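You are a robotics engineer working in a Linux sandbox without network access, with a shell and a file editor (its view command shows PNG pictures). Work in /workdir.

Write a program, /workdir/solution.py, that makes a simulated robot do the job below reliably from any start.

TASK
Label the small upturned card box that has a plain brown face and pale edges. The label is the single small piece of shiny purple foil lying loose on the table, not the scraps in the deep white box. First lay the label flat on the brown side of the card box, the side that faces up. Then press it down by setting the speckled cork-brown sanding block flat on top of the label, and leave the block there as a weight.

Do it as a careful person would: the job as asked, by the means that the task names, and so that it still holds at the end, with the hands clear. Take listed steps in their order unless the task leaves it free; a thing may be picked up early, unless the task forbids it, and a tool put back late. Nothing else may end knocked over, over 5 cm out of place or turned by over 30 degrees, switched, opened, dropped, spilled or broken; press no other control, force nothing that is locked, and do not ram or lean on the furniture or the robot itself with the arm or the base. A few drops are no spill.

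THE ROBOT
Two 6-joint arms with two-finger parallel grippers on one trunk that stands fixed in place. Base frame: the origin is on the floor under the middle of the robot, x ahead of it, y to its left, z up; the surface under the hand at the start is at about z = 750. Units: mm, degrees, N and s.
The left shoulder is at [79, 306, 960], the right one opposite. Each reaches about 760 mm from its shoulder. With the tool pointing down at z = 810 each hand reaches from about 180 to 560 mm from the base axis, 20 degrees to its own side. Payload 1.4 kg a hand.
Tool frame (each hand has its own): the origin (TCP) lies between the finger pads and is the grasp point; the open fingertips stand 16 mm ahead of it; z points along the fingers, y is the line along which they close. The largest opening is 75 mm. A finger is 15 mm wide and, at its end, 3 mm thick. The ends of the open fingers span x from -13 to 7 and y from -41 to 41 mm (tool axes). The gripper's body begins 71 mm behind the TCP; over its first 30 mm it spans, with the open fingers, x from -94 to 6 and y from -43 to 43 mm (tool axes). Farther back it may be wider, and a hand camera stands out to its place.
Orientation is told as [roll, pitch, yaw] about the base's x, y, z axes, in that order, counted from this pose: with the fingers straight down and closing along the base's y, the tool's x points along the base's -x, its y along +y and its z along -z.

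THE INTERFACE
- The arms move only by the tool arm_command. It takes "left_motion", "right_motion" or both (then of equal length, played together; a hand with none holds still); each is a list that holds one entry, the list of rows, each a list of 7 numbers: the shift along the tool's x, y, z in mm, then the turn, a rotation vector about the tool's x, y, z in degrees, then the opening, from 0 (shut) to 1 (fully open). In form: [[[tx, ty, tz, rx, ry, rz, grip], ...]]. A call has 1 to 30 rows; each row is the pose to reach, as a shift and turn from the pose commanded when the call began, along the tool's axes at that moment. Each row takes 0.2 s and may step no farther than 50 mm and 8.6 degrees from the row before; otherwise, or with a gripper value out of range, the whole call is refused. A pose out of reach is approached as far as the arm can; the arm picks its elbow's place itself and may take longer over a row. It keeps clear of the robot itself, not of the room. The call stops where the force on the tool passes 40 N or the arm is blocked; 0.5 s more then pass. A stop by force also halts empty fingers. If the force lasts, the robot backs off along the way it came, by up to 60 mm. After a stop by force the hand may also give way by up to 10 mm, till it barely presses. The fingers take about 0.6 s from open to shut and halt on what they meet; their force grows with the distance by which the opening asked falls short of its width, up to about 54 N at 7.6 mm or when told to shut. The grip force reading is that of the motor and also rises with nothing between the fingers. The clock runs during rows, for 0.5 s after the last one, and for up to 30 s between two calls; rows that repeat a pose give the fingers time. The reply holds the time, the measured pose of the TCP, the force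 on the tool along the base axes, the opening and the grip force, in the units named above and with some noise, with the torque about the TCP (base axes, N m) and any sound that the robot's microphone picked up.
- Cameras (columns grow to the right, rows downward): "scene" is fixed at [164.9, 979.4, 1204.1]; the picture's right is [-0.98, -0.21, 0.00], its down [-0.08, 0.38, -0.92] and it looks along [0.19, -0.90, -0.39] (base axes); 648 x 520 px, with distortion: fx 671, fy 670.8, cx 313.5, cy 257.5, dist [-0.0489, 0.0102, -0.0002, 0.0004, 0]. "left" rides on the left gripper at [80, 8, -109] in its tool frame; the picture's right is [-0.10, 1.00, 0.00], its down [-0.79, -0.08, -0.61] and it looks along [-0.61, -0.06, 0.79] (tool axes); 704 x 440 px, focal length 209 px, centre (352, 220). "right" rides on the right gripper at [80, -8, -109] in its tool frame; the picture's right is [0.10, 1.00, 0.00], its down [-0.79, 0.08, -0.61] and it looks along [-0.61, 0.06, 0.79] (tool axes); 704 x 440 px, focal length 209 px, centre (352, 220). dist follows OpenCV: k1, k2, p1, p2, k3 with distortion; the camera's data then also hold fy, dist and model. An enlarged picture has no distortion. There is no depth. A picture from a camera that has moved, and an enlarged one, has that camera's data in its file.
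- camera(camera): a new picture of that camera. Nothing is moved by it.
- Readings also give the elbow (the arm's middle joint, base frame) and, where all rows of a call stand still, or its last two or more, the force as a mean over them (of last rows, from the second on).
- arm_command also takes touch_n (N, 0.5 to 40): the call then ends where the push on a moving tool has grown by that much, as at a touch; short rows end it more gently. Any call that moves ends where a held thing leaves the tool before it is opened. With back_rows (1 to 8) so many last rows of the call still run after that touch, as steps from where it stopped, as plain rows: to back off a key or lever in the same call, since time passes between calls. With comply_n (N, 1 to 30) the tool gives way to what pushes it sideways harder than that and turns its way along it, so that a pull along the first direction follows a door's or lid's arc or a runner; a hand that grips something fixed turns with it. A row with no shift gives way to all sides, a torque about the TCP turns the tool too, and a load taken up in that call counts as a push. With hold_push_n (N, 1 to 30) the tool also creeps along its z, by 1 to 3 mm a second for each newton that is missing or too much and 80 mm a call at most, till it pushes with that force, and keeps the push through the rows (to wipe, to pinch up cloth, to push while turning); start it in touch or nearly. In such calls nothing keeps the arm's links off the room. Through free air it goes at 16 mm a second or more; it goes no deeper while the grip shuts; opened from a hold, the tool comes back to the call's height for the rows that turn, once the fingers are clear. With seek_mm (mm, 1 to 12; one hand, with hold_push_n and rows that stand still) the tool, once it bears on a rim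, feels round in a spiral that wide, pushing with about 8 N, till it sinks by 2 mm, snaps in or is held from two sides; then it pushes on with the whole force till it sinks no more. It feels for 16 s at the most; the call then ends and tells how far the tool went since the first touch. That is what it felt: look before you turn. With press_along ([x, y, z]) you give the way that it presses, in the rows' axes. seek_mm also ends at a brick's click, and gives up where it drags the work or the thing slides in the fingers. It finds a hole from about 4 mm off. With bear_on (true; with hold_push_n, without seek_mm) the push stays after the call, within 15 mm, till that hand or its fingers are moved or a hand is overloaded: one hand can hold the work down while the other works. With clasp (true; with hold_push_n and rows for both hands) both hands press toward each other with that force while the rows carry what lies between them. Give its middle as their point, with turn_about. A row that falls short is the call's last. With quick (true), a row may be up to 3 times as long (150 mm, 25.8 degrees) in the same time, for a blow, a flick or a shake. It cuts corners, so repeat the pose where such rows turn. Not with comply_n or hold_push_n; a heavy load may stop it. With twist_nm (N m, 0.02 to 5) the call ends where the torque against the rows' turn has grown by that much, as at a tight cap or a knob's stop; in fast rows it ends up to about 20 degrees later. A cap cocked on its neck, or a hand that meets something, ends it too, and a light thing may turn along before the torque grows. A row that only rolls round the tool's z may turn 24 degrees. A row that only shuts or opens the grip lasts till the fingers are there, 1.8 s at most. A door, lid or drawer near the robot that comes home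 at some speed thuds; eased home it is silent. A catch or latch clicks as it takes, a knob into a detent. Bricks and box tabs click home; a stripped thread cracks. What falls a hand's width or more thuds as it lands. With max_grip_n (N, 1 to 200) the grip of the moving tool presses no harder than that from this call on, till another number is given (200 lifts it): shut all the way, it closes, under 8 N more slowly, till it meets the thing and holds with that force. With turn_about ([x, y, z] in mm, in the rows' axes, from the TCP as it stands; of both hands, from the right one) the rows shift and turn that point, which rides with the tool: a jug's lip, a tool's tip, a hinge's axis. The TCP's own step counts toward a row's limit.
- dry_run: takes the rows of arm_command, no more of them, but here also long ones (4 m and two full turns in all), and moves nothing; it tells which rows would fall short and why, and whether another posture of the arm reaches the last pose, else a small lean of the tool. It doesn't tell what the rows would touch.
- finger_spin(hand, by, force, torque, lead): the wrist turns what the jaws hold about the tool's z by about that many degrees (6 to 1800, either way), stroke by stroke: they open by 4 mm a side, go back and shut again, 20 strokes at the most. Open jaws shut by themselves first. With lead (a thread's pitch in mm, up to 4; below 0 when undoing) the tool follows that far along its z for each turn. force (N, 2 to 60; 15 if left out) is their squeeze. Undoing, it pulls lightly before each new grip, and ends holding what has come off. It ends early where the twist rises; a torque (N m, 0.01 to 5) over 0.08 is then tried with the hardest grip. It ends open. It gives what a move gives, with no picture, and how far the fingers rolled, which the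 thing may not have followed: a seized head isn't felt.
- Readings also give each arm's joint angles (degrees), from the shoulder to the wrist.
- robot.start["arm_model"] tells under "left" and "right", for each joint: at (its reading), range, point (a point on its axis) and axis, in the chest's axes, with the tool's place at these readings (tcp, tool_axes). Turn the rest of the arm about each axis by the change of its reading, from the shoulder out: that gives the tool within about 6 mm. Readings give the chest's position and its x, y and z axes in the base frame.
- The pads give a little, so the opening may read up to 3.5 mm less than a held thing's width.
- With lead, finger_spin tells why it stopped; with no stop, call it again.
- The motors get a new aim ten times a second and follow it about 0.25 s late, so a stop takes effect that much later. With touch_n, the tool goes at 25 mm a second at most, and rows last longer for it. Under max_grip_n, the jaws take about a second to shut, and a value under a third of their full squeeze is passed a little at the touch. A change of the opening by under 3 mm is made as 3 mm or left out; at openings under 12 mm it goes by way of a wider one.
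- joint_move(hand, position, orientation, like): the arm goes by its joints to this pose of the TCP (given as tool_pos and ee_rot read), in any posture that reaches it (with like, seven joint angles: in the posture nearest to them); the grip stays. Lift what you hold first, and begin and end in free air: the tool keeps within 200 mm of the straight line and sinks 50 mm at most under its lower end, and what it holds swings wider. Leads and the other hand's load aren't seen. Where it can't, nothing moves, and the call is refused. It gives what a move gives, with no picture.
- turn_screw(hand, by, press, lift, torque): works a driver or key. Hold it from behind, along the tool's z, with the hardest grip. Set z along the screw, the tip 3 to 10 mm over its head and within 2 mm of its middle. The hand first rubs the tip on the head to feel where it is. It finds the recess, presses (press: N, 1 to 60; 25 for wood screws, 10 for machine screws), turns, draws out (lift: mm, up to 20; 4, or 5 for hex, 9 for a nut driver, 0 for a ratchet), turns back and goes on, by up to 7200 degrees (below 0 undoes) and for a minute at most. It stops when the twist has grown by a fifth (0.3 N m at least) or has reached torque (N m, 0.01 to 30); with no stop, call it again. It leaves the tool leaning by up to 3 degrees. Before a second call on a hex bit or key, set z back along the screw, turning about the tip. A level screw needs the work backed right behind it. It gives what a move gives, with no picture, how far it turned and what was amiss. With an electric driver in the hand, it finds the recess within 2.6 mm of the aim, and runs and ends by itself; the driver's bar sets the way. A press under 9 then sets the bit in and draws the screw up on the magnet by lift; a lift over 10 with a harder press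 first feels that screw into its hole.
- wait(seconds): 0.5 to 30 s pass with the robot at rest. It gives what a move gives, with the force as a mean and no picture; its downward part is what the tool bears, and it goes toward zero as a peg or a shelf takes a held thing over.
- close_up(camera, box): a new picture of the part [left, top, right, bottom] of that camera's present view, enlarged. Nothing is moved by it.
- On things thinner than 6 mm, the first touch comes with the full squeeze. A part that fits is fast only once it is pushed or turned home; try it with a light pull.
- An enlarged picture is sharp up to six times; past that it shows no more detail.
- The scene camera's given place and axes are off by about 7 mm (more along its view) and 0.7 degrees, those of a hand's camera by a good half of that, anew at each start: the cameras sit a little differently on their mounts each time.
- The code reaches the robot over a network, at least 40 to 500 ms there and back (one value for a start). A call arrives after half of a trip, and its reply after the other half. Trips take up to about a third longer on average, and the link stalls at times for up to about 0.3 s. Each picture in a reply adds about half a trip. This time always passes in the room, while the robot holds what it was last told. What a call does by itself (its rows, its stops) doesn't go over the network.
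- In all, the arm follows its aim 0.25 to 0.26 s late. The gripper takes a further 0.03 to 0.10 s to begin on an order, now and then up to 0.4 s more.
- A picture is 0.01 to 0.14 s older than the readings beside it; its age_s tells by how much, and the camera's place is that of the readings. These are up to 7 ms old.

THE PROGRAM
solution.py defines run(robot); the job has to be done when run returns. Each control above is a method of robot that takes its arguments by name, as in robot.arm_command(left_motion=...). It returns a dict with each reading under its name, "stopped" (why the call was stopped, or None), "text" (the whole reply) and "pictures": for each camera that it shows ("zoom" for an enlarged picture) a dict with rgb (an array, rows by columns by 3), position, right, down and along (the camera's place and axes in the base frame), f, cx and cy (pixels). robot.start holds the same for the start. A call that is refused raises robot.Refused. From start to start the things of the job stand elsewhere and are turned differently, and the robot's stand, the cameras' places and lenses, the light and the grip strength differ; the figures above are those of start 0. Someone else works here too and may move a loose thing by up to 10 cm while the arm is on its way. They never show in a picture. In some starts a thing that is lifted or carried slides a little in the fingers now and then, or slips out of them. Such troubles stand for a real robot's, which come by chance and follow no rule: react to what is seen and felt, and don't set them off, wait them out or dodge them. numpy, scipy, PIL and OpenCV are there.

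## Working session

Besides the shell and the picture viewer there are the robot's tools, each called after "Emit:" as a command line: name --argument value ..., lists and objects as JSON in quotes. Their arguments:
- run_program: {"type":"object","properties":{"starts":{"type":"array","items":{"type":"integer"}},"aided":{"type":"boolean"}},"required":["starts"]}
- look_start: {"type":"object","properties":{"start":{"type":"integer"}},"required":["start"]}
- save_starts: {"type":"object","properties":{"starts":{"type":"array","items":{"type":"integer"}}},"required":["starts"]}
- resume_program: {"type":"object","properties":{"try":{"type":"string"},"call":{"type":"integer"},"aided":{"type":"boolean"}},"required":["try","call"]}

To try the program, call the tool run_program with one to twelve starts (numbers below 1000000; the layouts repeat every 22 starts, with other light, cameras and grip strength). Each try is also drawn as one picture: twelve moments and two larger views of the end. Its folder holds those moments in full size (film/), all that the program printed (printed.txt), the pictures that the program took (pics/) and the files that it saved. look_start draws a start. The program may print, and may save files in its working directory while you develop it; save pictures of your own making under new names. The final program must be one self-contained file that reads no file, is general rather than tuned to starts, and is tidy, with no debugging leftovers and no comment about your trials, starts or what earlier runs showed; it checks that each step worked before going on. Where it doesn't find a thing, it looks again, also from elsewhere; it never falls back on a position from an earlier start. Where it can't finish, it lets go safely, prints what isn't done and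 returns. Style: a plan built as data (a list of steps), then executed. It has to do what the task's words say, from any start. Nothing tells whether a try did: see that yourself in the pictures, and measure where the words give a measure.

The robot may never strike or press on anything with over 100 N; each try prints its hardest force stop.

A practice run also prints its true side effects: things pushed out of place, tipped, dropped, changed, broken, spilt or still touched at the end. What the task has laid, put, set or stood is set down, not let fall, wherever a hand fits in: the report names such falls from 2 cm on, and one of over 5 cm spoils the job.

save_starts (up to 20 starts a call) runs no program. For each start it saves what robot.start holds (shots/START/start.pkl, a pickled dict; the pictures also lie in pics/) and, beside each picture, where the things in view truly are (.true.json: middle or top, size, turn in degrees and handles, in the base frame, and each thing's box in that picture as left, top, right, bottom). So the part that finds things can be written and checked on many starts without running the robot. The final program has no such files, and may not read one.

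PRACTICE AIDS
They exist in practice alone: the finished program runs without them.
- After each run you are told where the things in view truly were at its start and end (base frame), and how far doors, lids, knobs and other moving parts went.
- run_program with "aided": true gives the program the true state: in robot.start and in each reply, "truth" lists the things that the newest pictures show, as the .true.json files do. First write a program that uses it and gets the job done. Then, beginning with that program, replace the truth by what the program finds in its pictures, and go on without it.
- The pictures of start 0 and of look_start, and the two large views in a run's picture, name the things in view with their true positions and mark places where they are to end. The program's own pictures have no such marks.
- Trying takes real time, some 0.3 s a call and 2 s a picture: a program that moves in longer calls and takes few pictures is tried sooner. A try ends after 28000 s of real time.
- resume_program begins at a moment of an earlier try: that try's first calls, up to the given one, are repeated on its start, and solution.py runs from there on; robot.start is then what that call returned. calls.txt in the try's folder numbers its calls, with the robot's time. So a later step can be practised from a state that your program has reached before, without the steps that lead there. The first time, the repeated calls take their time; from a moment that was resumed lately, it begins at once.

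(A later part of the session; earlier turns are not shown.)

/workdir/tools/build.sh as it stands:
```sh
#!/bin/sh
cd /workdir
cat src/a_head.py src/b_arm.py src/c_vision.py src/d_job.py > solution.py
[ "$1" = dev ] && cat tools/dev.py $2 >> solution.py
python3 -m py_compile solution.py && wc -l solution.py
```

```bash
cd /workdir && sed -n 1,300p src/d_job.py
```

```text
# ---------------------------------------------------------------- handling

LIGHT, FIRM = 4.5, 14.0  # pushes, in N
PINCHES = 4 * [(5.0, 28.0)] + [(8.0, 28.0), (11.0, 31.0), (14.0, 36.0)]  # push and spread after so many misses
CORNER_SPREAD = 26.0  # opening with which one finger comes down on the label and the other beyond its corner
CORNER_AT = np.array([1.0, 3.0])  # where that corner is then: ahead of the tips' middle, and toward the outer finger
CORNER_MISSES = 2  # after so many the label is taken in its middle


def rub(arm, opening, offset):
    """Move the fingertips on the label, which lies at this offset. If it follows one alone, that one bears too hard."""
    travel = opening - arm.opening
    arm.grip_slowly(opening)
    new_offset = label_offset(arm.look())
    if offset is not None and new_offset is not None:
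        arm.ease(np.clip(2 * (new_offset[1] - offset[1]) / travel, -1, 1))


def draw_out(arm, hand, opening):
    """Press firmly where the fingertips rest and part them, so that they draw the foil between them flat."""
    arm.bear_down(hand._replace(xy=arm.position[:2]), FIRM)
    rub(arm, opening, label_offset(arm.look()))


def corner_offset(sheet, hand):
    """How far the label's nearest corner lies from where it should be for a pinch by this hand."""
    outward = -np.sign(offset_in(hand, sheet.place.xy)[1])
    outline = offset_in(hand, sheet.outline)
    return outline[np.argmax(outward * outline[:, 1])] - CORNER_AT * [1, outward]


def press_tips(arm, hand, spread, push):
    arm.grip(spread)
    arm.move(above(hand, 14.0), hand.yaw, arm.SLOW)
    arm.bear_down(hand, push)
    arm.calibration.learn_height(arm.linkage.pose(arm.joints)[0][2], hand.z)


def check_pinch(job, arm, spread):
    job.label_smoothed, job.strokes = False, 0
    if arm.width < SHUT:
        job.missed_pinches += 1
        arm.grip(spread)
        raise Setback("the fingertips slid over the label")


def pinch_corner(job, arm, hand):
    """One fingertip draws a corner of the foil against the other, so that only this corner is bent."""
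    hand = moved(hand, corner_offset(job.sheet, hand))
    hold = hold_of(hand, job.sheet.place)
    inner = np.sign(hold.offset[1])
    with arm.bearing_on(inner):
        press_tips(arm, hand, CORNER_SPREAD, 5.0)
        arm.grip_slowly(0.0)
    check_pinch(job, arm, CORNER_SPREAD)
    return hold._replace(offset=hold.offset - [0.0, 8.0 * inner])


def drape_label(arm, hand):
    """Come down aslant, so that the hanging foil trails behind the fingers; then stroke its bent corner flat."""
    inner = np.sign(arm.hold.offset[1])
    hand = moved(hand, (0.0, -10.0 * inner))  # the stroke takes the label back by as much
    start = above(moved(hand, 1.8 * arm.hold.offset), HOVER + arm.grasp.droop)
    arm.move(arm.within_reach(start, hand.yaw), hand.yaw, arm.CARRY)
    arm.move(above(hand, 8.0), hand.yaw, arm.SLOW)
    arm.bear_down(hand, LIGHT)
    arm.let_go(6.0, 14.0)
    with arm.bearing_on(inner):
        arm.move(above(arm.place, 22.0), pace=arm.SLOW)
        hand = moved(hand._replace(xy=arm.position[:2]), (0.0, 18.0 * inner))
        arm.move(above(hand, 20.0), hand.yaw, arm.SLOW)
        arm.bear_down(hand, 7.0)
        arm.grip_slowly(39.0)


def pinch_middle(job, arm, hand):
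    """Press both fingertips on the foil and draw them together, so that they hold it by a low ridge."""
    push, spread = PINCHES[min(job.missed_pinches, len(PINCHES) - 1)]
    spread = max(16.0, spread - max(0.0, 0.9 * LABEL.length - job.sheet.length))  # less if it has a ridge already
    press_tips(arm, hand, spread, push)
    rub(arm, 0.0, offset_in(arm.place, hand.xy))
    check_pinch(job, arm, spread)
    return BY_MIDDLE.hold


def spread_label(arm, hand):
    arm.bear_down(hand, LIGHT)
    arm.let_go(6.0, 12.0)
    draw_out(arm, hand, 36.0)


def clasp_block(job, arm, hand):
    arm.move(above(hand), hand.yaw, arm.CREEP)
    if arm.position[2] > hand.z + 10:
        raise Setback("the fingers met something beside the sanding block")
    arm.grip(BLOCK.width + 6, BLOCK.width, BLOCK.width - 12)
    return BY_SIDES.hold._replace(below=arm.position[2] - job.places[BLOCK].z)


def release_block(arm, hand):
    """Let go at the first light touch: a push on the block would squeeze the foil out from under it."""
    arm.touch_lightly(hand)
    arm.let_go(OPEN)


# hover: the height from which the hand takes aim; opening: that of the fingers when they are down;
# droop: how far the thing may sag below them; swing: how far the hand may be turned from the arm's heading;
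# room: the least that it needs beside the other things
Grasp = namedtuple("Grasp", "thing hold hover opening droop swing room cost take release measure")

BY_CORNERS = [Grasp(LABEL, Hold(CORNER_AT * [1, side] - [7.0 * side * end, 41.0 * side], 45.0 * end, 1.0),
                    36.0, CORNER_SPREAD, 55.0, 48.0, 0.0, 0.0, pinch_corner, drape_label, label_hold)
              for side in (1, -1) for end in (1, -1)]
BY_MIDDLE = Grasp(LABEL, Hold((0.0, 0.0), 90.0, 1.0), 20.0, 34.0, 0.0, 180.0, -20.0, 10.0,
                  pinch_middle, spread_label, label_hold)
BY_SIDES = Grasp(BLOCK, Hold((4.0, 0.0), 0.0, 10.0), 34.0, OPEN, 0.0, 180.0, -20.0, 0.0,
                 clasp_block, release_block, block_hold)
Way = namedtuple("Way", "cost yaw pitch grasp")

PITCHES = np.arange(0.0, 25.0, 3.0)
EASY_PITCH = 12.0
HOVER = 30.0  # height at which a held thing waits for a last look
VANTAGE_POINTS = {"left": [(330.0, 230.0), (310.0, 420.0), (300.0, 60.0), (410.0, 300.0), (230.0, 250.0)],
                  "right": [(240.0, -120.0), (330.0, -240.0), (320.0, -80.0)]}
HIGH_Z = 940.0  # height of the parking places and the vantage points
MOST_SHIFT = 140.0  # a sighting farther from a thing's known place counts only once it has been missed there
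FLAT = 6 * [0.85] + 6 * [0.74]  # for each stroke in turn, the openness from which the label does not need it


def cheapest(ways):
    return min(filter(None, ways), key=lambda way: way.cost, default=None)


def face_of(box):
    return box._replace(z=BOX_TOP)


class Job:
    """The two arms, what is known of the three things, and the moves that the steps are made of."""

    def __init__(self, robot):
        self.left, self.right = Arm(robot, "left"), Arm(robot, "right")
        self.places = {}
        self.origins = []  # places from which things were taken
        self.parked = set()
        self.sheet = None  # the label as it was last seen lying
        self.label_smoothed, self.strokes, self.missed_pinches = False, 0, 0
        for arm in (self.right, self.left):
            self.note(View(arm, robot.start["pictures"][arm.side]))

    # looking

    def note(self, view):
        """Take in what a picture shows; tell the places of the things in it that are not held."""
        arm, seen, known = view.arm, {}, self.places.get
        if arm.load is not None:
            self.check_load(view)
            view.hide(arm.load, held_place(arm.place, arm.hold))
        held = (self.left.load, self.right.load)
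        stacked = BLOCK not in held and known(BOX) and find_block_on(view, known(BOX), known(BLOCK))
        if stacked:
            view.hide(BLOCK, stacked)
        seen[BOX] = find_solid(view, BOX, known(BOX))
        if BLOCK not in held:
            seen[BLOCK] = stacked or find_solid(view, BLOCK, known(BLOCK))
        sheet = LABEL not in held and find_label(view, seen[BOX] or known(BOX), known(LABEL))
        if sheet:
            seen[LABEL] = sheet.place
        elif stacked and self.is_on_box(LABEL):
            seen[LABEL] = foil_beside(view, stacked)
        seen = {thing: place for thing, place in seen.items() if place and self.trusts(view, thing, place)}
        if sheet and LABEL in seen:
            self.sheet = sheet
        for thing in filter(self.is_on_box, (LABEL, BLOCK)):
            self.places[thing] = carried(known(thing), known(BOX), seen.get(BOX, known(BOX)))
        self.places.update(seen)
        return seen

    def trusts(self, view, thing, place):
        """A known place gives way only to a sighting from fairly straight above that is not far from it."""
        known = self.places.get(thing)
        return known is None or distance(place.xy, known.xy) < MOST_SHIFT and view.slant(place.xy, place.z) < 2

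    def check_load(self, view):
        arm, thing = view.arm, view.arm.load
        hold = arm.grasp.measure(view)
        if hold is None:
            self.places[thing] = held_place(arm.place, arm.hold)._replace(z=TABLE_Z)  # the first place to look
            arm.let_go(OPEN)
            raise Setback(f"the {thing.name} is not in the hand")
        arm.grasp = arm.grasp._replace(hold=hold)

    def look(self, arm):
        return self.note(arm.look())

    def use(self, arm):
        """Get the other hand out of the way."""
        self.park(self.right if arm is self.left else self.left)
        self.parked.discard(arm)
        return arm

    def park(self, arm):
        if arm not in self.parked:
            arm.travel([*arm.position[:2], HIGH_Z], arm.yaw)
            arm.travel([*PARKING[arm.side], HIGH_Z], 0.0, upright=True)
            self.parked.add(arm)

    def survey(self, arm, xy):
        """Look over the table from high up."""
        self.use(arm).travel([*xy, HIGH_Z], arm.heading(np.array(xy)), upright=True)
        view = arm.look()
        self.note(view)
        return view

    def locate(self, thing):
        """The thing's last known place; if there is none, both hands search the table."""
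        for arm in (self.left, self.right):
            for xy in VANTAGE_POINTS[arm.side]:
                if thing not in self.places:
                    self.survey(arm, xy)
        if thing not in self.places:
            raise Setback(f"the {thing.name} is nowhere to be seen")
        return self.places[thing]

    def viewpoints(self, arm, thing, yaw):
        """Where to hold the hand to see a thing, best first. A block in the hand hides what is right below it."""
        place = self.locate(thing)
        offsets = [(25.0, -110.0), (25.0, 110.0), (110.0, 0.0)] if arm.load is BLOCK else [(25.0, 0.0), (70.0, 0.0)]
        yaws = [arm.heading(place.xy)] if yaw is None else [yaw, arm.heading(place.xy)]
        z = max(TRAVEL_Z, place.z + thing.height + 70)
        points = [moved(Place(place.xy, yaw, z), offset) for yaw in yaws for offset in offsets]
        if arm.load is BLOCK:  # it hangs low, so it rather stays on the side from which it comes
            origin = self.origins[-1].xy
            points.sort(key=lambda point: distance(point.xy, origin) > distance(place.xy, origin) + 45)
        return [point for point in points if arm.reaches(above(point), point.yaw)] or points

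    def inspect(self, arm, thing, yaw=None):
        """Measure a thing's place from near by. If it is not there, search for it and try again."""
        for _ in range(3):
            place = self.locate(thing)
            for point in self.viewpoints(arm, thing, yaw)[:2]:
                self.use(arm).travel(above(point), point.yaw, upright=True)
                seen = self.look(arm).get(thing)
                if seen:
                    break
            if seen is None:
                del self.places[thing]
            elif seen.z != place.z:
                break
            elif distance(seen.xy, place.xy) < 45:
                return seen
        raise Setback(f"the {thing.name} is not where it seemed to be")

    # reaching

    def room_for(self, grasp, hand):
        """The least gap between the other things and a hand that is down at its place; it widens toward its body."""
        gaps = [100.0]
        for other in {BOX, BLOCK} & set(self.places) - {grasp.thing}:
            height = self.places[other].z + other.height - hand.z
            if height > 0:
                length, width = 20 + 1.15 * height, grasp.opening + 12 + 0.85 * height
                body = rectangle(moved(hand, (length / 2 - 10, 0.0)), length, width)
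                gaps.append(gap(body[:, :2], rectangle(self.places[other], other.length, other.width)[:, :2]))
        return min(gaps)

    def way_to(self, arm, grasp, place, pitches=PITCHES, swing=180.0):
        """The yaw and pitch that suit the hand best for a thing at a place, or None if it cannot get there."""
        heading, ways = arm.heading(place.xy), []
        first = hand_place(place, grasp.hold, heading).yaw
        for yaw in (first, first + 180):
            hand = hand_place(place, grasp.hold, yaw)
            room = self.room_for(grasp, hand)
            off_box = place.z == BOX_TOP and not lies_on(self.places[BOX], hand.xy, 4.0)
            if room < grasp.room or off_box or abs(wrap(yaw - heading)) > swing:
                continue
            for pitch in pitches:
                if all(arm.reaches(above(hand, height), yaw, pitch) for height in (grasp.hover + grasp.droop, -10.0)):
                    cost = grasp.cost + pitch + abs(wrap(yaw - heading + 15)) / 100 + max(0.0, 20 - room) ** 2 / 25
                    ways.append(Way(cost, yaw, pitch, grasp))
                    break
        return cheapest(ways)

    def ways_to_label(self, arm):
        """A whole corner is the best hold, if the left hand can lay the label on the box with it."""
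        place = self.places[LABEL]
        yield self.way_to(arm, BY_MIDDLE, place)
        for grasp in BY_CORNERS if self.missed_pinches < CORNER_MISSES and self.sheet.openness > FLAT[0] else ():
            way = self.way_to(arm, grasp, place, swing=grasp.swing)
            if way and (arm is self.right or BOX in self.places and self.way_to(arm, grasp, face_of(self.places[BOX]))):
                fault = np.linalg.norm(corner_offset(self.sheet, hand_place(place, grasp.hold, way.yaw)))
                yield way._replace(cost=way.cost + max(0.0, fault - 6))

    def way_to_pick(self, arm, thing):
        """The block stays level only if the hand keeps its pitch, so that has to do for the way to the label too."""
        if thing is LABEL:
            return cheapest(self.ways_to_label(arm))
        onward = arm is self.left and self.is_on_box(LABEL) and self.way_to(arm, BY_SIDES, self.places[LABEL])
        return self.way_to(arm, BY_SIDES, self.places[BLOCK], PITCHES[PITCHES >= (onward.pitch if onward else 0)])
```

```bash
cd /workdir && sed -n 300,580p src/d_job.py
```

```text
    def yaw_to_put(self, arm, place):
        """How to turn the hand for a place. If it cannot get there with its present hold, it gives that hold up."""
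        thing = arm.load
        way = self.way_to(arm, arm.grasp, place, [arm.pitch, *(PITCHES if thing is LABEL else ())])
        if way is None:
            self.put_aside(arm)
            raise Setback(f"the {arm.side} hand cannot bring the {thing.name} to {np.round(place.xy)}")
        arm.pitch = way.pitch
        return way.yaw

    def hover_over(self, arm, thing, way):
        """Bring the open hand to rest just over a thing, by sight; tell the hand's place for the grasp."""
        if way is None:
            raise Setback(f"the {arm.side} hand cannot get at the {thing.name}")
        grasp, place = way.grasp, self.places[thing]
        hand = hand_place(place, grasp.hold, way.yaw)
        arm.pitch = way.pitch
        arm.travel(above(hand, grasp.hover), hand.yaw)
        for _ in range(4):
            arm.settle(above(hand, grasp.hover), hand.yaw, arm.CARRY)
            seen = self.look(arm).get(thing)
            turned = seen and abs(wrap(seen.yaw - place.yaw, 180)) > 20
            if seen is None or distance(seen.xy, place.xy) > 25 or turned and grasp is not BY_MIDDLE:
                raise Setback(f"the {thing.name} has gone from under the hand")
            if turned:  # a creased label has no clear long side
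                seen = seen._replace(yaw=place.yaw)
            hand = hand_place(seen, grasp.hold, hand.yaw)
            if distance(hand.xy, arm.position[:2]) < 5 and abs(wrap(hand.yaw - arm.yaw)) < 5:
                return hand
        raise Setback(f"the hand does not come to rest over the {thing.name}")

    def pick(self, arm, thing):
        """Take a thing from where it lies, lift it and see that it is held."""
        self.inspect(arm, thing)
        way = self.way_to_pick(arm, thing)
        hand = self.hover_over(arm, thing, way)
        arm.grasp = way.grasp._replace(hold=way.grasp.take(self, arm, hand))
        self.origins.append(self.places.pop(thing))
        arm.move(above(arm.place, 20.0), pace=arm.CREEP)
        arm.rise()
        self.look(arm)

    def put(self, arm, place, yaw):
        """Lower the held thing until it rests at a place, let go and lift the hand away."""
        thing, hand, before = arm.load, hand_place(place, arm.hold, yaw), dict(self.places)
        if distance(arm.position[:2], hand.xy) > 60:
            arm.travel(above(hand), hand.yaw)
        arm.settle(above(hand, HOVER + arm.grasp.droop), hand.yaw)
        for other, seen in self.look(arm).items():
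            if other is BOX and place.z == BOX_TOP and distance(seen.xy, before[BOX].xy) > 12:
                raise Setback("the card box has been moved")
        arm.grasp.release(arm, hand_place(place, arm.hold, yaw))
        self.places[thing] = place
        self.withdraw(arm, thing)

    def stroke_label(self, arm, edge):
        """Draw the label flat along an edge (1, -1), or else slide it to the middle of the box."""
        hand = self.hover_over(arm, LABEL, self.way_to(arm, BY_MIDDLE, self.inspect(arm, LABEL)))
        hand = moved(hand, (edge * (self.sheet.width / 2 - 11), 0.0))
        arm.grip(np.clip(self.sheet.length - 28, 14.0, 34.0))
        arm.bear_down(hand, LIGHT)
        if edge:
            draw_out(arm, hand, arm.opening + 20)
        else:
            goal = hand._replace(xy=hand.xy + 1.3 * (self.places[BOX].xy - self.places[LABEL].xy))
            arm.move(above(goal, -arm.depth_for(goal, LIGHT)), hand.yaw, arm.CREEP)
        self.withdraw(arm, LABEL)
        self.inspect(arm, LABEL, hand.yaw)

    def withdraw(self, arm, thing):
        arm.move(above(arm.place, thing.height + 8), pace=arm.CREEP)
        arm.rise()
        arm.grip(OPEN)

    def free_places(self, arm, reachers, views, count=20, cell=5.0):
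        """Places for the held thing, on bare cloth among the known things and near these arms; the best first."""
        grid = table_grid(cell)
        bare = sum(view.sample(np.where(view.cloth, 1, -1) * ~view.hidden, grid, TABLE_Z) for view in views) > 0.5
        room = cell * cv2.distanceTransform(grown(shrunk(grown(bare, 1), 2), 1).astype(np.uint8), cv2.DIST_L2, 5)
        if LABEL in self.places and not self.is_on_box(LABEL):  # a hand has yet to get at it
            room = np.minimum(room, np.linalg.norm(grid - self.places[LABEL].xy, axis=-1) - 80)
        known = np.array([place.xy for place in (*self.origins, *self.places.values())])
        margin = [25.0, 70.0]  # little toward the robot, where the cloth hangs over the table's edge
        on_table = ((grid > known.min(axis=0) - margin) & (grid < known.max(axis=0) + margin)).all(axis=-1)
        far = np.max([np.linalg.norm(grid - other.linkage.foot, axis=-1) for other in reachers], axis=0)
        merit = np.where(on_table & (room > arm.load.length / 2 + 10),
                         np.minimum(room, 110.0) - 0.5 * np.maximum(far - 420, 0), -np.inf)
        for _ in range(count):
            index = np.unravel_index(merit.argmax(), merit.shape)
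            if merit[index] == -np.inf:
                return
            yield Place(grid[index], np.mean([other.heading(grid[index]) for other in reachers]) + arm.hold.turn,
                        TABLE_Z)
            merit[np.linalg.norm(grid - grid[index], axis=-1) < 20] = -np.inf

    def put_aside(self, arm, *others):
        """Set what a hand holds on the table, where the other arms reach it too, or else back where it came from."""
        thing, views = arm.load, []
        if thing is None:
            return
        plain = BY_MIDDLE if thing is LABEL else BY_SIDES
        for xy in VANTAGE_POINTS[arm.side]:
            views.append(self.survey(arm, xy))
            for place in self.free_places(arm, (arm, *others), views):
                way = self.way_to(arm, arm.grasp, place, [arm.pitch])
                if way and all(self.way_to(other, plain, place, [0.0, EASY_PITCH]) for other in others):
                    return self.put(arm, place, way.yaw)
        way = self.way_to(arm, arm.grasp, self.origins[-1], [arm.pitch])
        self.put(arm, self.origins[-1], way.yaw if way else arm.yaw)

    def regain(self, arm):
        """After a setback: lift the hand and see what it still holds."""
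        if arm.load is not None:
            self.check_load(arm.look())
        arm.rise()
        if arm.load is None and arm.opening < OPEN:
            arm.grip(OPEN)

    # what has been achieved

    def is_on_box(self, thing):
        return BOX in self.places and thing in self.places and self.places[thing].z == BOX_TOP

    def box_is_free(self):
        return BOX in self.places and not self.is_on_box(BLOCK)

    def is_at_hand(self, thing):
        """Whether both hands are free and the left one is well placed to take the thing."""
        if thing not in self.places or self.left.load or self.right.load:
            return False
        left, right = (self.way_to_pick(arm, thing) for arm in (self.left, self.right))
        return bool(left) and left.pitch <= max(EASY_PITCH, right.pitch if right else np.inf)

    def label_is_crowded(self):
        """Whether the block, not yet handled, lies so near that the label cannot be taken by a corner."""
        return (not self.origins and self.is_at_hand(BLOCK) and self.way_to_pick(self.left, LABEL).grasp is BY_MIDDLE
                and distance(self.places[BLOCK].xy, self.places[LABEL].xy) < 130)

    def label_is_laid(self):
        return self.is_on_box(LABEL) and self.label_smoothed and lies_on(self.places[BOX], self.places[LABEL].xy, 26.0)

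    def block_is_set(self):
        """Whether the block stands well within the box's rim and covers the label."""
        if not (self.label_is_laid() and self.is_on_box(BLOCK)):
            return False
        box, block, label = (self.places[thing] for thing in (BOX, BLOCK, LABEL))
        return lies_on(box, block.xy, 20.0) and bool((np.abs(offset_in(block, label.xy)) < [20.0, 12.0]).all())


# ---------------------------------------------------------------- the steps

def find_box(job):
    job.inspect(job.left, BOX)


def free_box(job):
    """A block that has come to stand amiss on the box is lifted off again."""
    if job.is_on_box(BLOCK):
        job.pick(job.left, BLOCK)


def bring_near(job, thing):
    """If a thing lies too far off for the left hand, the right one sets it down between the two."""
    job.put_aside(job.left)
    if job.right.load is None:
        xy = job.locate(thing).xy
        if job.is_at_hand(thing):
            return
        arm = min(job.left, job.right, key=lambda arm: distance(arm.linkage.foot, xy))
        job.inspect(arm, thing)
        way = job.way_to_pick(job.right, thing)
        if job.is_at_hand(thing) and (arm is job.left or not way or way.pitch > EASY_PITCH):
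            return  # else the right hand takes it even so: the left one may see it farther off
        job.pick(job.right, thing)
    job.put_aside(job.right, job.left)
    job.inspect(job.right, thing)


def make_room(job):
    job.pick(job.left, BLOCK)
    job.put_aside(job.left)
    job.inspect(job.left, LABEL)


def pick_up(job, thing):
    job.pick(job.left, thing)


def lay_label(job):
    arm = job.left
    yaw = job.yaw_to_put(arm, face_of(job.locate(BOX)))
    face = face_of(job.inspect(arm, BOX, yaw))
    job.put(arm, face, job.yaw_to_put(arm, face))
    job.inspect(arm, LABEL)


def smooth_label(job):
    """Draw out what is left of the ridge at either edge of the label, and keep it in the middle of the box."""
    job.put_aside(job.left)
    for _ in range(2 * len(FLAT)):
        if distance(job.locate(LABEL).xy, job.locate(BOX).xy) > 14:
            job.stroke_label(job.left, 0)
        elif job.strokes < len(FLAT) and job.sheet.openness < FLAT[job.strokes]:
            job.strokes += 1
            job.stroke_label(job.left, 1 if job.strokes % 2 else -1)
    if job.sheet.openness < FLAT[-1]:
        print("The label keeps a crease that stroking does not take out.")
    job.label_smoothed = True


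def weigh_down(job):
    arm = job.left
    label = job.inspect(arm, LABEL, job.yaw_to_put(arm, job.places[LABEL]))
    if not job.label_is_laid():
        raise Setback("the label no longer lies in the middle of the box")
    job.put(arm, label, job.yaw_to_put(arm, label))
    job.inspect(arm, BLOCK, arm.yaw)


def clear_hands(job):
    job.park(job.left)
    job.park(job.right)


Step = namedtuple("Step", "name action arguments achieved")

PLAN = [
    Step("find the card box", find_box, (), lambda job: BOX in job.places),
    Step("have its brown face free", free_box, (), Job.box_is_free),
    Step("bring the label within reach", bring_near, (LABEL,),
         lambda job: job.box_is_free() and job.is_at_hand(LABEL)),
    Step("make room round the label", make_room, (),
         lambda job: job.box_is_free() and job.is_at_hand(LABEL) and not job.label_is_crowded()),
    Step("pick up the label", pick_up, (LABEL,), lambda job: job.left.load is LABEL),
    Step("lay the label on the box", lay_label, (), lambda job: job.box_is_free() and job.is_on_box(LABEL)),
    Step("smooth the label out", smooth_label, (), lambda job: job.box_is_free() and job.label_is_laid()),
    Step("bring the block within reach", bring_near, (BLOCK,),
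         lambda job: job.box_is_free() and job.label_is_laid() and job.is_at_hand(BLOCK)),
    Step("pick up the block", pick_up, (BLOCK,), lambda job: job.label_is_laid() and job.left.load is BLOCK),
    Step("set the block on the label", weigh_down, (), Job.block_is_set),
    Step("take the hands clear", clear_hands, (), lambda job: job.block_is_set() and len(job.parked) == 2),
]
MOST_SETBACKS = 12


def succeeds(robot, name, action, *arguments):
    try:
        action(*arguments)
        return True
    except (Setback, robot.Refused) as trouble:
        print(f"{name}: {trouble}")
        return False


def carry_out(step, job):
    step.action(job, *step.arguments)
    if not step.achieved(job):
        raise Setback("the check afterwards failed")


def run(robot):
    job, index, setbacks = Job(robot), 0, 0
    arms = (job.left, job.right)
    while index < len(PLAN) and setbacks <= MOST_SETBACKS:
        if not succeeds(robot, PLAN[index].name, carry_out, PLAN[index], job):
            setbacks += 1
            for arm in arms:
                succeeds(robot, "recover", job.regain, arm)
        index = max((i + 1 for i, step in enumerate(PLAN) if step.achieved(job)), default=0)
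    if index == len(PLAN):
        print("Done: the label lies on the box, under the sanding block.")
        return
    for arm in arms:
        succeeds(robot, "put down what is held", job.put_aside, arm)
        succeeds(robot, "take the hand clear", job.park, arm)
    print("Not done:", "; ".join(step.name for step in PLAN[index:]))
```

```bash
cd /workdir && sh tools/build.sh && awk 'length>120{print FILENAME": "FNR": "length}' solution.py; python3 -m pyflakes solution.py 2>&1 | head; python3 - <<'E'
import ast,re,collections
src=open('/workdir/solution.py').read()
t=ast.parse(src)
names=collections.Counter()
for n in ast.walk(t):
    if isinstance(n,ast.Name): names[n.id]+=1
    elif isinstance(n,ast.Attribute): names[n.attr]+=1
defs=[]
for n in ast.walk(t):
    if isinstance(n,(ast.FunctionDef,ast.ClassDef)): 
        if names[n.name]==0: print('unused def',n.name)
        if isinstance(n,ast.FunctionDef):
            used={x.id for x in ast.walk(n) if isinstance(x,ast.Name)}
            for a in n.args.args:
                if a.arg not in used and a.arg!='self': print('unused arg',n.name,a.arg)
    if isinstance(n,ast.Assign):
        for tg in n.targets:
            for x in ast.walk(tg):
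                if isinstance(x,ast.Name) and names[x.id]==1: print('unused name',x.id)
                if isinstance(x,ast.Attribute) and names[x.attr]==1: print('unused attr',x.attr)
print([l for l in src.splitlines() if re.search(r'\b(trial|start \d|earlier run|debug|TODO|truth|open\()',l)])
E
grep -n "print(" solution.py; cat tools/lastlabel.py
```

```text
1388 solution.py
python3.13: No module named pyflakes
unused def run
unused def __init__
unused def __init__
unused def __init__
unused def __init__
unused def __init__
[]
1319:        print("The label keeps a crease that stroking does not take out.")
1363:        print(f"{name}: {trouble}")
1383:        print("Done: the label lies on the box, under the sanding block.")
1388:    print("Not done:", "; ".join(step.name for step in PLAN[index:]))
# lastlabel.py runs/X* : the label as the hand camera saw it after smoothing (left) and the end state (right)
import sys,glob,json,cv2,numpy as np,os
def purple(im):
    f=cv2.GaussianBlur(im.astype(np.float32),(0,0),0.8)+2; b,g,r=np.log(f).transpose(2,0,1)
    return (r-g>0.3)&(b-g>0.3)&(f.max(2)>25)
def brown(im):
    f=cv2.GaussianBlur(im.astype(np.float32),(0,0),0.8)+2; b,g,r=np.log(f).transpose(2,0,1)
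    return (r-b>0.4)&(r-g>0.15)
tiles=[]
for d in sys.argv[1:]:
    best=None
    for f in sorted(glob.glob(d+'/pics/*_left.png')):
        im=cv2.imread(f); p=purple(im); p[330:]=0
        n,l,st,c=cv2.connectedComponentsWithStats(cv2.dilate(p.astype(np.uint8),np.ones((5,5),np.uint8)))
        if n<2: continue
        k=1+st[1:,4].argmax(); x,y,w,h,a=st[k]
        ring=(cv2.dilate((l==k).astype(np.uint8),np.ones((17,17),np.uint8))>0)&(l!=k)
        if a>1500 and abs(c[k][0]-352)<90 and brown(im)[ring].mean()>0.8: best=(f,im,c[k])
    if best is None: t=np.zeros((220,300,3),np.uint8); name='?'
    else:
        f,im,(cx,cy)=best; t=cv2.getRectSubPix(im,(200,146),(float(cx),float(cy))); t=cv2.resize(t,(300,220),interpolation=cv2.INTER_CUBIC); name=os.path.basename(f)[:3]
    e=cv2.imread(sorted(glob.glob(d+'/pics/*_left.png'))[-1]); e=cv2.resize(e[0:330,127:577],(300,220),interpolation=cv2.INTER_AREA)
    t=np.hstack([t,e]); cv2.putText(t,d.split('start')[-1]+' pic '+name,(4,16),0,0.55,(0,255,255),1,cv2.LINE_AA); tiles.append(t)
while len(tiles)%2: tiles.append(tiles[0]*0)
cv2.imwrite('/workdir/view/a.png',np.vstack([np.hstack(tiles[i:i+2]) for i in range(0,len(tiles),2)]))
```

Emit:
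run_program --starts '[1000,1001,1002,1003,1004,1005,1006,1007,1008,1009,1010]'

```text
start 1000: the program ran to its end; ended at 154 s after 74 calls; force stops 0; side effects: none; picture: runs/071_start1000/film.png
truly, at the start (base frame, mm): offcut of foil middle [325.0, 205.0, 754.0], its own corners [[283.0, 211.0, 761.0], [306.0, 169.0, 754.0], [367.0, 200.0, 756.0], [342.0, 241.0, 760.0]], 100% lying open; upturned card box middle [387.0, 345.0, 784.0], turned -107.0 degrees; sanding block middle [343.0, 82.0, 765.0], turned 80.0 degrees; wooden box middle [319.0, 630.0, 846.0], turned 159.0 degrees; swivel lid middle [323.0, 646.0, 851.0], turned to -0.0 degrees (shut 0.0, open 135.0); swivel lid middle [498.0, 343.0, 780.0], turned to 128.7 degrees (shut 0.0, open 135.0); free end of the tape middle [283.0, -178.0, 828.0], slid to 0.0 (shut 0.0, open 45.0); swivel lid middle [447.0, 656.0, 866.0], turned to -0.0 degrees (shut 0.0, open 135.0); wooden box middle [447.0, 656.0, 849.0], turned -157.0 degrees; wooden box middle [360.0, 677.0, 823.0], turned -70.0 degrees; swivel lid middle [256.0, 662.0, 810.0], turned to -0.0 degrees (shut 0.0, open 135.0); wooden pot middle [440.0, 188.0, 758.0], turned -50.0 degrees; wooden pot middle [498.0, 278.0, 761.0], turned -80.0 degrees; tape roll middle [367.0, -176.0, 808.0], turned to 0.0 degrees (shut 0.0, open 360.0); swivel lid middle [444.0, 653.0, 785.0], turned to 0.0 degrees (shut 0.0, open 135.0); wooden box middle [257.0, 678.0, 809.0], turned 169.0 degrees
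truly, at the end (base frame, mm): upturned card box middle [387.0, 345.0, 784.0], turned -107.0 degrees; sanding block middle [387.0, 347.0, 834.0], turned 165.0 degrees; red gift box lid middle [336.0, -366.0, 783.0], turned -93.0 degrees; free end of the tape middle [283.0, -178.0, 828.0], slid to 0.0 (shut 0.0, open 45.0); small patterned box middle [332.0, -247.0, 758.0], turned -92.0 degrees; offcut of foil middle [511.0, -316.0, 933.0], its own corners [[472.0, -277.0, 920.0], [499.0, -371.0, 932.0], [552.0, -355.0, 946.0], [526.0, -263.0, 927.0]], 100% lying open; lattice lid middle [365.0, -568.0, 784.0], turned to -0.0 degrees (shut 0.0, open 100.0); tape roll middle [367.0, -176.0, 808.0], turned to 0.0 degrees (shut 0.0, open 360.0); ball of spoilt foil middle [499.0, -256.0, 910.0], turned 98.0 degrees; lattice incense box middle [365.0, -568.0, 765.0], turned -5.0 degrees; swivel lid middle [498.0, 343.0, 780.0], turned to 128.7 degrees (shut 0.0, open 135.0); red tape dispenser middle [355.0, -176.0, 798.0], turned -89.0 degrees; offcut of foil middle [553.0, -385.0, 932.0], its own corners [[503.0, -369.0, 933.0], [519.0, -421.0, 938.0], [603.0, -399.0, 938.0], [587.0, -348.0, 932.0]], 100% lying open; ball of spoilt foil middle [549.0, -352.0, 910.0], turned -27.0 degrees; wooden box middle [319.0, 630.0, 846.0], turned 159.0 degrees; wooden pot middle [440.0, 188.0, 758.0], turned -50.0 degrees
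truly, parts that move: swivel lid turns from 0 (shut) to 135 (open) degrees: -0 at the start, -0 to -0 on the way, -0 at the end; swivel lid turns from 0 (shut) to 135 (open) degrees: 128.7 at the start, 128.7 to 128.7 on the way, 128.7 at the end; free end of the tape slides from 0 (shut) to 45 (open) mm: 0 at the start, 0 to 0 on the way, 0 at the end; swivel lid turns from 0 (shut) to 135 (open) degrees: -0 at the start, -0 to -0 on the way, -0 at the end; swivel lid turns from 0 (shut) to 135 (open) degrees: -0 at the start, -0 to -0 on the way, -0 at the end; tape roll turns from 0 (shut) to 360 (open) degrees: 0 at the start, 0 to 0 on the way, 0 at the end; swivel lid turns from 0 (shut) to 135 (open) degrees: 0 at the start, 0 to 0 on the way, 0 at the end; swivel lid turns from 0 (shut) to 135 (open) degrees: 128.7 at the start, 128.7 to 128.7 on the way, 128.7 at the end
Done: the label lies on the box, under the sanding block.

start 1001: the program ran to its end; ended at 235 s after 114 calls; force stops 0; side effects: none; picture: runs/071_start1001/film.png
truly, at the start (base frame, mm): offcut of foil middle [375.0, 55.0, 754.0], its own corners [[333.0, 61.0, 761.0], [356.0, 19.0, 754.0], [417.0, 50.0, 756.0], [392.0, 91.0, 760.0]], 100% lying open; upturned card box middle [323.0, 273.0, 784.0], turned -3.0 degrees; sanding block middle [416.0, -98.0, 765.0], turned -73.0 degrees; swivel lid middle [547.0, 193.0, 780.0], turned to 128.7 degrees (shut 0.0, open 135.0); wooden box middle [369.0, 480.0, 846.0], turned 159.0 degrees; wooden pot middle [490.0, 38.0, 758.0], turned -50.0 degrees; wooden pot middle [548.0, 128.0, 761.0], turned -80.0 degrees; swivel lid middle [373.0, 496.0, 851.0], turned to -0.0 degrees (shut 0.0, open 135.0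); wooden box middle [550.0, 105.0, 763.0], turned -86.0 degrees; free end of the tape middle [333.0, -328.0, 828.0], slid to 0.0 (shut 0.0, open 45.0); swivel lid middle [306.0, 512.0, 810.0], turned to -0.0 degrees (shut 0.0, open 135.0); swivel lid middle [497.0, 506.0, 866.0], turned to -0.0 degrees (shut 0.0, open 135.0); tape roll middle [417.0, -326.0, 808.0], turned to 0.0 degrees (shut 0.0, open 360.0); wooden box middle [410.0, 527.0, 823.0], turned -70.0 degrees; wooden box middle [497.0, 506.0, 849.0], turned -157.0 degrees; wooden box middle [307.0, 528.0, 809.0], turned 169.0 degrees
truly, at the end (base frame, mm): upturned card box middle [362.0, 238.0, 784.0], turned -1.0 degrees; sanding block middle [363.0, 242.0, 834.0], turned -81.0 degrees; free end of the tape middle [333.0, -328.0, 828.0], slid to 0.0 (shut 0.0, open 45.0); tape roll middle [417.0, -326.0, 808.0], turned to 0.0 degrees (shut 0.0, open 360.0); small patterned box middle [382.0, -397.0, 758.0], turned -92.0 degrees; red tape dispenser middle [405.0, -326.0, 798.0], turned -89.0 degrees; red gift box lid middle [386.0, -516.0, 783.0], turned -93.0 degrees; swivel lid middle [547.0, 193.0, 780.0], turned to 128.7 degrees (shut 0.0, open 135.0); ribbon reel middle [583.0, -418.0, 774.0], turned -90.0 degrees; offcut of foil middle [603.0, -535.0, 932.0], its own corners [[553.0, -519.0, 933.0], [569.0, -571.0, 938.0], [653.0, -549.0, 938.0], [637.0, -498.0, 932.0]], 100% lying open; ribbon reel middle [588.0, -511.0, 774.0], turned -70.0 degrees; lattice lid middle [415.0, -718.0, 784.0], turned to -0.0 degrees (shut 0.0, open 100.0); wooden pot middle [548.0, 128.0, 761.0], turned -80.0 degrees; deep white box middle [653.0, -470.0, 894.0], turned -77.0 degrees; lattice incense box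 middle [415.0, -718.0, 765.0], turned -5.0 degrees; wooden box middle [550.0, 105.0, 763.0], turned -86.0 degrees
truly, parts that move: swivel lid turns from 0 (shut) to 135 (open) degrees: 128.7 at the start, 128.7 to 128.7 on the way, 128.7 at the end; swivel lid turns from 0 (shut) to 135 (open) degrees: -0 at the start, -0 to -0 on the way, -0 at the end; free end of the tape slides from 0 (shut) to 45 (open) mm: 0 at the start, 0 to 0 on the way, 0 at the end; swivel lid turns from 0 (shut) to 135 (open) degrees: -0 at the start, -0 to -0 on the way, -0 at the end; swivel lid turns from 0 (shut) to 135 (open) degrees: -0 at the start, -0 to -0 on the way, -0 at the end; tape roll turns from 0 (shut) to 360 (open) degrees: 0 at the start, 0 to 0 on the way, 0 at the end; swivel lid turns from 0 (shut) to 135 (open) degrees: 128.7 at the start, -0 to 128.7 on the way, 128.7 at the end; swivel lid turns from 0 (shut) to 135 (open) degrees: -0 at the start, -0 to -0 on the way, -0 at the end
Done: the label lies on the box, under the sanding block.

start 1002: the program ran to its end; ended at 188 s after 99 calls; force stops 0; side effects: none; picture: runs/071_start1002/film.png
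truly, at the start (base frame, mm): offcut of foil middle [275.0, 55.0, 754.0], its own corners [[233.0, 61.0, 761.0], [256.0, 19.0, 754.0], [317.0, 50.0, 756.0], [292.0, 91.0, 760.0]], 100% lying open; upturned card box middle [264.0, 207.0, 784.0], turned 153.0 degrees; sanding block middle [400.0, -86.0, 765.0], turned 89.0 degrees; wooden pot middle [390.0, 38.0, 758.0], turned -50.0 degrees; swivel lid middle [447.0, 193.0, 780.0], turned to 128.7 degrees (shut 0.0, open 135.0); wooden box middle [450.0, 105.0, 763.0], turned -86.0 degrees; wooden pot middle [448.0, 128.0, 761.0], turned -80.0 degrees; wooden pot lid middle [507.0, -138.0, 782.0], turned -108.0 degrees; free end of the tape middle [233.0, -328.0, 828.0], slid to 0.0 (shut 0.0, open 45.0); tape roll middle [317.0, -326.0, 808.0], turned to 0.0 degrees (shut 0.0, open 360.0); wooden pot middle [536.0, -150.0, 783.0], turned 123.0 degrees; red tape dispenser middle [305.0, -326.0, 798.0], turned -89.0 degrees; wooden box middle [269.0, 480.0, 846.0], turned 159.0 degrees; wooden pot middle [502.0, -227.0, 780.0], turned -95.0 degrees; wooden pot lid middle [534.0, -177.0, 774.0], turned -86.0 degrees; swivel lid middle [273.0, 496.0, 851.0], turned to -0.0 degrees (shut 0.0, open 135.0)
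truly, at the end (base frame, mm): upturned card box middle [264.0, 207.0, 784.0], turned 153.0 degrees; sanding block middle [273.0, 214.0, 834.0], turned 80.0 degrees; free end of the tape middle [233.0, -328.0, 828.0], slid to 0.0 (shut 0.0, open 45.0); wooden box middle [269.0, 480.0, 846.0], turned 159.0 degrees; tape roll middle [317.0, -326.0, 808.0], turned to 0.0 degrees (shut 0.0, open 360.0); swivel lid middle [273.0, 496.0, 851.0], turned to -0.0 degrees (shut 0.0, open 135.0); red tape dispenser middle [305.0, -326.0, 798.0], turned -89.0 degrees; small patterned box middle [282.0, -397.0, 758.0], turned -92.0 degrees; red gift box lid middle [286.0, -516.0, 783.0], turned -93.0 degrees; swivel lid middle [206.0, 512.0, 810.0], turned to -0.0 degrees (shut 0.0, open 135.0); wooden box middle [310.0, 527.0, 823.0], turned -70.0 degrees; swivel lid middle [397.0, 506.0, 866.0], turned to -0.0 degrees (shut 0.0, open 135.0); wooden box middle [397.0, 506.0, 849.0], turned -157.0 degrees; offcut of foil middle [461.0, -466.0, 933.0], its own corners [[422.0, -427.0, 920.0], [449.0, -521.0, 932.0], [502.0, -505.0, 946.0], [476.0, -413.0, 927.0]], 100% lying open; wooden box middle [207.0, 528.0, 809.0], turned 169.0 degrees; swivel lid middle [208.0, 546.0, 809.0], turned to 0.0 degrees (shut 0.0, open 135.0)
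truly, parts that move: swivel lid turns from 0 (shut) to 135 (open) degrees: 128.7 at the start, 128.7 to 128.7 on the way, 128.7 at the end; free end of the tape slides from 0 (shut) to 45 (open) mm: 0 at the start, 0 to 0 on the way, 0 at the end; tape roll turns from 0 (shut) to 360 (open) degrees: 0 at the start, 0 to 0 on the way, 0 at the end; swivel lid turns from 0 (shut) to 135 (open) degrees: -0 at the start, -0 to -0 on the way, -0 at the end; swivel lid turns from 0 (shut) to 135 (open) degrees: 128.7 at the start, -0 to 128.7 on the way, 128.7 at the end; swivel lid turns from 0 (shut) to 135 (open) degrees: -0 at the start, -0 to -0 on the way, -0 at the end; swivel lid turns from 0 (shut) to 135 (open) degrees: -0 at the start, -0 to -0 on the way, -0 at the end; swivel lid turns from 0 (shut) to 135 (open) degrees: 0 at the start, 0 to 0 on the way, 0 at the end
bring the block within reach: the sanding block has gone from under the hand
Done: the label lies on the box, under the sanding block.

start 1003: the program ran to its end; ended at 151 s after 81 calls; force stops 0; side effects: none; picture: runs/071_start1003/film.png
truly, at the start (base frame, mm): offcut of foil middle [275.0, 55.0, 754.0], its own corners [[233.0, 61.0, 761.0], [256.0, 19.0, 754.0], [317.0, 50.0, 756.0], [292.0, 91.0, 760.0]], 100% lying open; upturned card box middle [259.0, 253.0, 784.0], turned -83.0 degrees; sanding block middle [325.0, -83.0, 765.0], turned 34.0 degrees; wooden pot middle [390.0, 38.0, 758.0], turned -50.0 degrees; swivel lid middle [447.0, 193.0, 780.0], turned to 128.7 degrees (shut 0.0, open 135.0); wooden pot lid middle [507.0, -138.0, 782.0], turned -108.0 degrees; wooden pot middle [448.0, 128.0, 761.0], turned -80.0 degrees; wooden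 pot middle [505.0, -159.0, 779.0], turned -115.0 degrees; wooden box middle [450.0, 105.0, 763.0], turned -86.0 degrees; wooden pot middle [536.0, -150.0, 783.0], turned 123.0 degrees; wooden pot middle [535.0, -136.0, 762.0], turned 165.0 degrees; wooden pot middle [502.0, -227.0, 780.0], turned -95.0 degrees; wooden pot lid middle [534.0, -177.0, 774.0], turned -86.0 degrees; tape roll middle [317.0, -326.0, 808.0], turned to 0.0 degrees (shut 0.0, open 360.0); wooden box middle [269.0, 480.0, 846.0], turned 159.0 degrees; wooden pot lid middle [571.0, -140.0, 783.0], turned -85.0 degrees
truly, at the end (base frame, mm): upturned card box middle [259.0, 253.0, 784.0], turned -83.0 degrees; sanding block middle [260.0, 246.0, 834.0], turned 13.0 degrees; free end of the tape middle [233.0, -328.0, 828.0], slid to 0.0 (shut 0.0, open 45.0); tape roll middle [317.0, -326.0, 808.0], turned to 0.0 degrees (shut 0.0, open 360.0); wooden box middle [269.0, 480.0, 846.0], turned 159.0 degrees; swivel lid middle [273.0, 496.0, 851.0], turned to -0.0 degrees (shut 0.0, open 135.0); red tape dispenser middle [305.0, -326.0, 798.0], turned -89.0 degrees; small patterned box middle [282.0, -397.0, 758.0], turned -92.0 degrees; red gift box lid middle [286.0, -516.0, 783.0], turned -93.0 degrees; swivel lid middle [206.0, 512.0, 810.0], turned to -0.0 degrees (shut 0.0, open 135.0); wooden box middle [310.0, 527.0, 823.0], turned -70.0 degrees; swivel lid middle [397.0, 506.0, 866.0], turned to -0.0 degrees (shut 0.0, open 135.0); offcut of foil middle [461.0, -466.0, 933.0], its own corners [[422.0, -427.0, 920.0], [449.0, -521.0, 932.0], [502.0, -505.0, 946.0], [476.0, -413.0, 927.0]], 100% lying open; wooden box middle [397.0, 506.0, 849.0], turned -157.0 degrees; wooden box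 middle [207.0, 528.0, 809.0], turned 169.0 degrees; swivel lid middle [208.0, 546.0, 809.0], turned to 0.0 degrees (shut 0.0, open 135.0)
truly, parts that move: swivel lid turns from 0 (shut) to 135 (open) degrees: 128.7 at the start, 128.7 to 128.7 on the way, 128.7 at the end; tape roll turns from 0 (shut) to 360 (open) degrees: 0 at the start, 0 to 0 on the way, 0 at the end; swivel lid turns from 0 (shut) to 135 (open) degrees: 128.7 at the start, 128.7 to 128.7 on the way, 128.7 at the end; swivel lid turns from 0 (shut) to 135 (open) degrees: -0 at the start, -0 to -0 on the way, -0 at the end; free end of the tape slides from 0 (shut) to 45 (open) mm: 0 at the start, 0 to 0 on the way, 0 at the end; swivel lid turns from 0 (shut) to 135 (open) degrees: -0 at the start, -0 to -0 on the way, -0 at the end; swivel lid turns from 0 (shut) to 135 (open) degrees: -0 at the start, -0 to -0 on the way, -0 at the end; swivel lid turns from 0 (shut) to 135 (open) degrees: 0 at the start, 0 to 0 on the way, 0 at the end
pick up the block: the sanding block has gone from under the hand
Done: the label lies on the box, under the sanding block.

start 1004: the program ran to its end; ended at 146 s after 82 calls; force stops 0; side effects: none; picture: runs/071_start1004/film.png
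truly, at the start (base frame, mm): offcut of foil middle [375.0, 155.0, 754.0], its own corners [[333.0, 161.0, 761.0], [356.0, 119.0, 754.0], [417.0, 150.0, 756.0], [392.0, 191.0, 760.0]], 100% lying open; upturned card box middle [335.0, 264.0, 784.0], turned 93.0 degrees; sanding block middle [349.0, -8.0, 765.0], turned -86.0 degrees; free end of the tape middle [333.0, -228.0, 828.0], slid to 0.0 (shut 0.0, open 45.0); tape roll middle [417.0, -226.0, 808.0], turned to 0.0 degrees (shut 0.0, open 360.0); wooden pot middle [490.0, 138.0, 758.0], turned -50.0 degrees; red tape dispenser middle [405.0, -226.0, 798.0], turned -89.0 degrees; wooden box middle [369.0, 580.0, 846.0], turned 159.0 degrees; swivel lid middle [548.0, 293.0, 780.0], turned to 128.7 degrees (shut 0.0, open 135.0); swivel lid middle [373.0, 596.0, 851.0], turned to -0.0 degrees (shut 0.0, open 135.0); wooden pot middle [548.0, 228.0, 761.0], turned -80.0 degrees; wooden box middle [550.0, 205.0, 763.0], turned -86.0 degrees; small patterned box middle [382.0, -297.0, 758.0], turned -92.0 degrees; swivel lid middle [306.0, 612.0, 810.0], turned to -0.0 degrees (shut 0.0, open 135.0); wooden box middle [307.0, 628.0, 809.0], turned 169.0 degrees; wooden pot middle [636.0, -50.0, 783.0], turned 123.0 degrees
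truly, at the end (base frame, mm): upturned card box middle [335.0, 264.0, 784.0], turned 93.0 degrees; sanding block middle [329.0, 272.0, 834.0], turned 16.0 degrees; free end of the tape middle [333.0, -228.0, 828.0], slid to 0.0 (shut 0.0, open 45.0); red gift box lid middle [386.0, -416.0, 783.0], turned -93.0 degrees; small patterned box middle [382.0, -297.0, 758.0], turned -92.0 degrees; tape roll middle [417.0, -226.0, 808.0], turned to 0.0 degrees (shut 0.0, open 360.0); wooden box middle [369.0, 580.0, 846.0], turned 159.0 degrees; red tape dispenser middle [405.0, -226.0, 798.0], turned -89.0 degrees; swivel lid middle [373.0, 596.0, 851.0], turned to -0.0 degrees (shut 0.0, open 135.0); swivel lid middle [306.0, 612.0, 810.0], turned to -0.0 degrees (shut 0.0, open 135.0); wooden box middle [307.0, 628.0, 809.0], turned 169.0 degrees; lattice lid middle [415.0, -618.0, 784.0], turned to -0.0 degrees (shut 0.0, open 100.0); swivel lid middle [308.0, 646.0, 809.0], turned to 0.0 degrees (shut 0.0, open 135.0); swivel lid middle [548.0, 293.0, 780.0], turned to 128.7 degrees (shut 0.0, open 135.0); lattice incense box middle [415.0, -618.0, 765.0], turned -5.0 degrees; swivel lid middle [340.0, 671.0, 827.0], turned to -0.0 degrees (shut 0.0, open 135.0)
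truly, parts that move: free end of the tape slides from 0 (shut) to 45 (open) mm: 0 at the start, 0 to 0 on the way, 0 at the end; tape roll turns from 0 (shut) to 360 (open) degrees: 0 at the start, 0 to 0 on the way, 0 at the end; swivel lid turns from 0 (shut) to 135 (open) degrees: 128.7 at the start, 128.7 to 128.7 on the way, 128.7 at the end; swivel lid turns from 0 (shut) to 135 (open) degrees: -0 at the start, -0 to -0 on the way, -0 at the end; swivel lid turns from 0 (shut) to 135 (open) degrees: -0 at the start, -0 to -0 on the way, -0 at the end; lattice lid turns from 0 (shut) to 100 (open) degrees: -0 at the start, -0 to -0 on the way, -0 at the end; swivel lid turns from 0 (shut) to 135 (open) degrees: 128.7 at the start, 128.7 to 128.7 on the way, 128.7 at the end; swivel lid turns from 0 (shut) to 135 (open) degrees: 0 at the start, 0 to 0 on the way, 0 at the end
pick up the block: the sanding block has gone from under the hand
Done: the label lies on the box, under the sanding block.

start 1005: the program ran to its end; ended at 153 s after 78 calls; force stops 0; side effects: none; picture: runs/071_start1005/film.png
truly, at the start (base frame, mm): offcut of foil middle [375.0, 155.0, 754.0], its own corners [[333.0, 161.0, 761.0], [356.0, 119.0, 754.0], [417.0, 150.0, 756.0], [392.0, 191.0, 760.0]], 100% lying open; upturned card box middle [423.0, 387.0, 784.0], turned -43.0 degrees; sanding block middle [447.0, -29.0, 765.0], turned 63.0 degrees; free end of the tape middle [333.0, -228.0, 828.0], slid to 0.0 (shut 0.0, open 45.0); wooden box middle [369.0, 580.0, 846.0], turned 159.0 degrees; wooden pot middle [490.0, 138.0, 758.0], turned -50.0 degrees; swivel lid middle [548.0, 293.0, 780.0], turned to 128.7 degrees (shut 0.0, open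 135.0); swivel lid middle [373.0, 596.0, 851.0], turned to -0.0 degrees (shut 0.0, open 135.0); tape roll middle [417.0, -226.0, 808.0], turned to 0.0 degrees (shut 0.0, open 360.0); swivel lid middle [306.0, 612.0, 810.0], turned to -0.0 degrees (shut 0.0, open 135.0); wooden pot middle [548.0, 228.0, 761.0], turned -80.0 degrees; red tape dispenser middle [405.0, -226.0, 798.0], turned -89.0 degrees; wooden box middle [550.0, 205.0, 763.0], turned -86.0 degrees; wooden box middle [410.0, 627.0, 823.0], turned -70.0 degrees; swivel lid middle [497.0, 606.0, 866.0], turned to -0.0 degrees (shut 0.0, open 135.0); wooden box middle [497.0, 606.0, 849.0], turned -157.0 degrees
truly, at the end (base frame, mm): upturned card box middle [400.0, 304.0, 784.0], turned -43.0 degrees; sanding block middle [408.0, 300.0, 834.0], turned 50.0 degrees; free end of the tape middle [333.0, -228.0, 828.0], slid to 0.0 (shut 0.0, open 45.0); red gift box lid middle [386.0, -416.0, 783.0], turned -93.0 degrees; red gift box middle [386.0, -416.0, 770.0], turned -93.0 degrees; small patterned box middle [382.0, -297.0, 758.0], turned -92.0 degrees; tape roll middle [417.0, -226.0, 808.0], turned to 0.0 degrees (shut 0.0, open 360.0); wooden box middle [369.0, 580.0, 846.0], turned 159.0 degrees; red tape dispenser middle [405.0, -226.0, 798.0], turned -89.0 degrees; swivel lid middle [373.0, 596.0, 851.0], turned to -0.0 degrees (shut 0.0, open 135.0); swivel lid middle [306.0, 612.0, 810.0], turned to -0.0 degrees (shut 0.0, open 135.0); wooden box middle [307.0, 628.0, 809.0], turned 169.0 degrees; lattice lid middle [415.0, -618.0, 784.0], turned to -0.0 degrees (shut 0.0, open 100.0); swivel lid middle [308.0, 646.0, 809.0], turned to 0.0 degrees (shut 0.0, open 135.0); swivel lid middle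 [548.0, 293.0, 780.0], turned to 128.7 degrees (shut 0.0, open 135.0); lattice incense box middle [415.0, -618.0, 765.0], turned -5.0 degrees
truly, parts that move: free end of the tape slides from 0 (shut) to 45 (open) mm: 0 at the start, 0 to 0 on the way, 0 at the end; swivel lid turns from 0 (shut) to 135 (open) degrees: 128.7 at the start, 128.7 to 128.7 on the way, 128.7 at the end; swivel lid turns from 0 (shut) to 135 (open) degrees: -0 at the start, -0 to -0 on the way, -0 at the end; tape roll turns from 0 (shut) to 360 (open) degrees: 0 at the start, 0 to 0 on the way, 0 at the end; swivel lid turns from 0 (shut) to 135 (open) degrees: -0 at the start, -0 to -0 on the way, -0 at the end; swivel lid turns from 0 (shut) to 135 (open) degrees: -0 at the start, -0 to -0 on the way, -0 at the end; swivel lid turns from 0 (shut) to 135 (open) degrees: 0 at the start, 0 to 0 on the way, 0 at the end; swivel lid turns from 0 (shut) to 135 (open) degrees: -0 at the start, -0 to -0 on the way, -0 at the end
Done: the label lies on the box, under the sanding block.

start 1006: the program ran to its end; ended at 233 s after 115 calls; force stops 0; side effects: none; picture: runs/071_start1006/film.png
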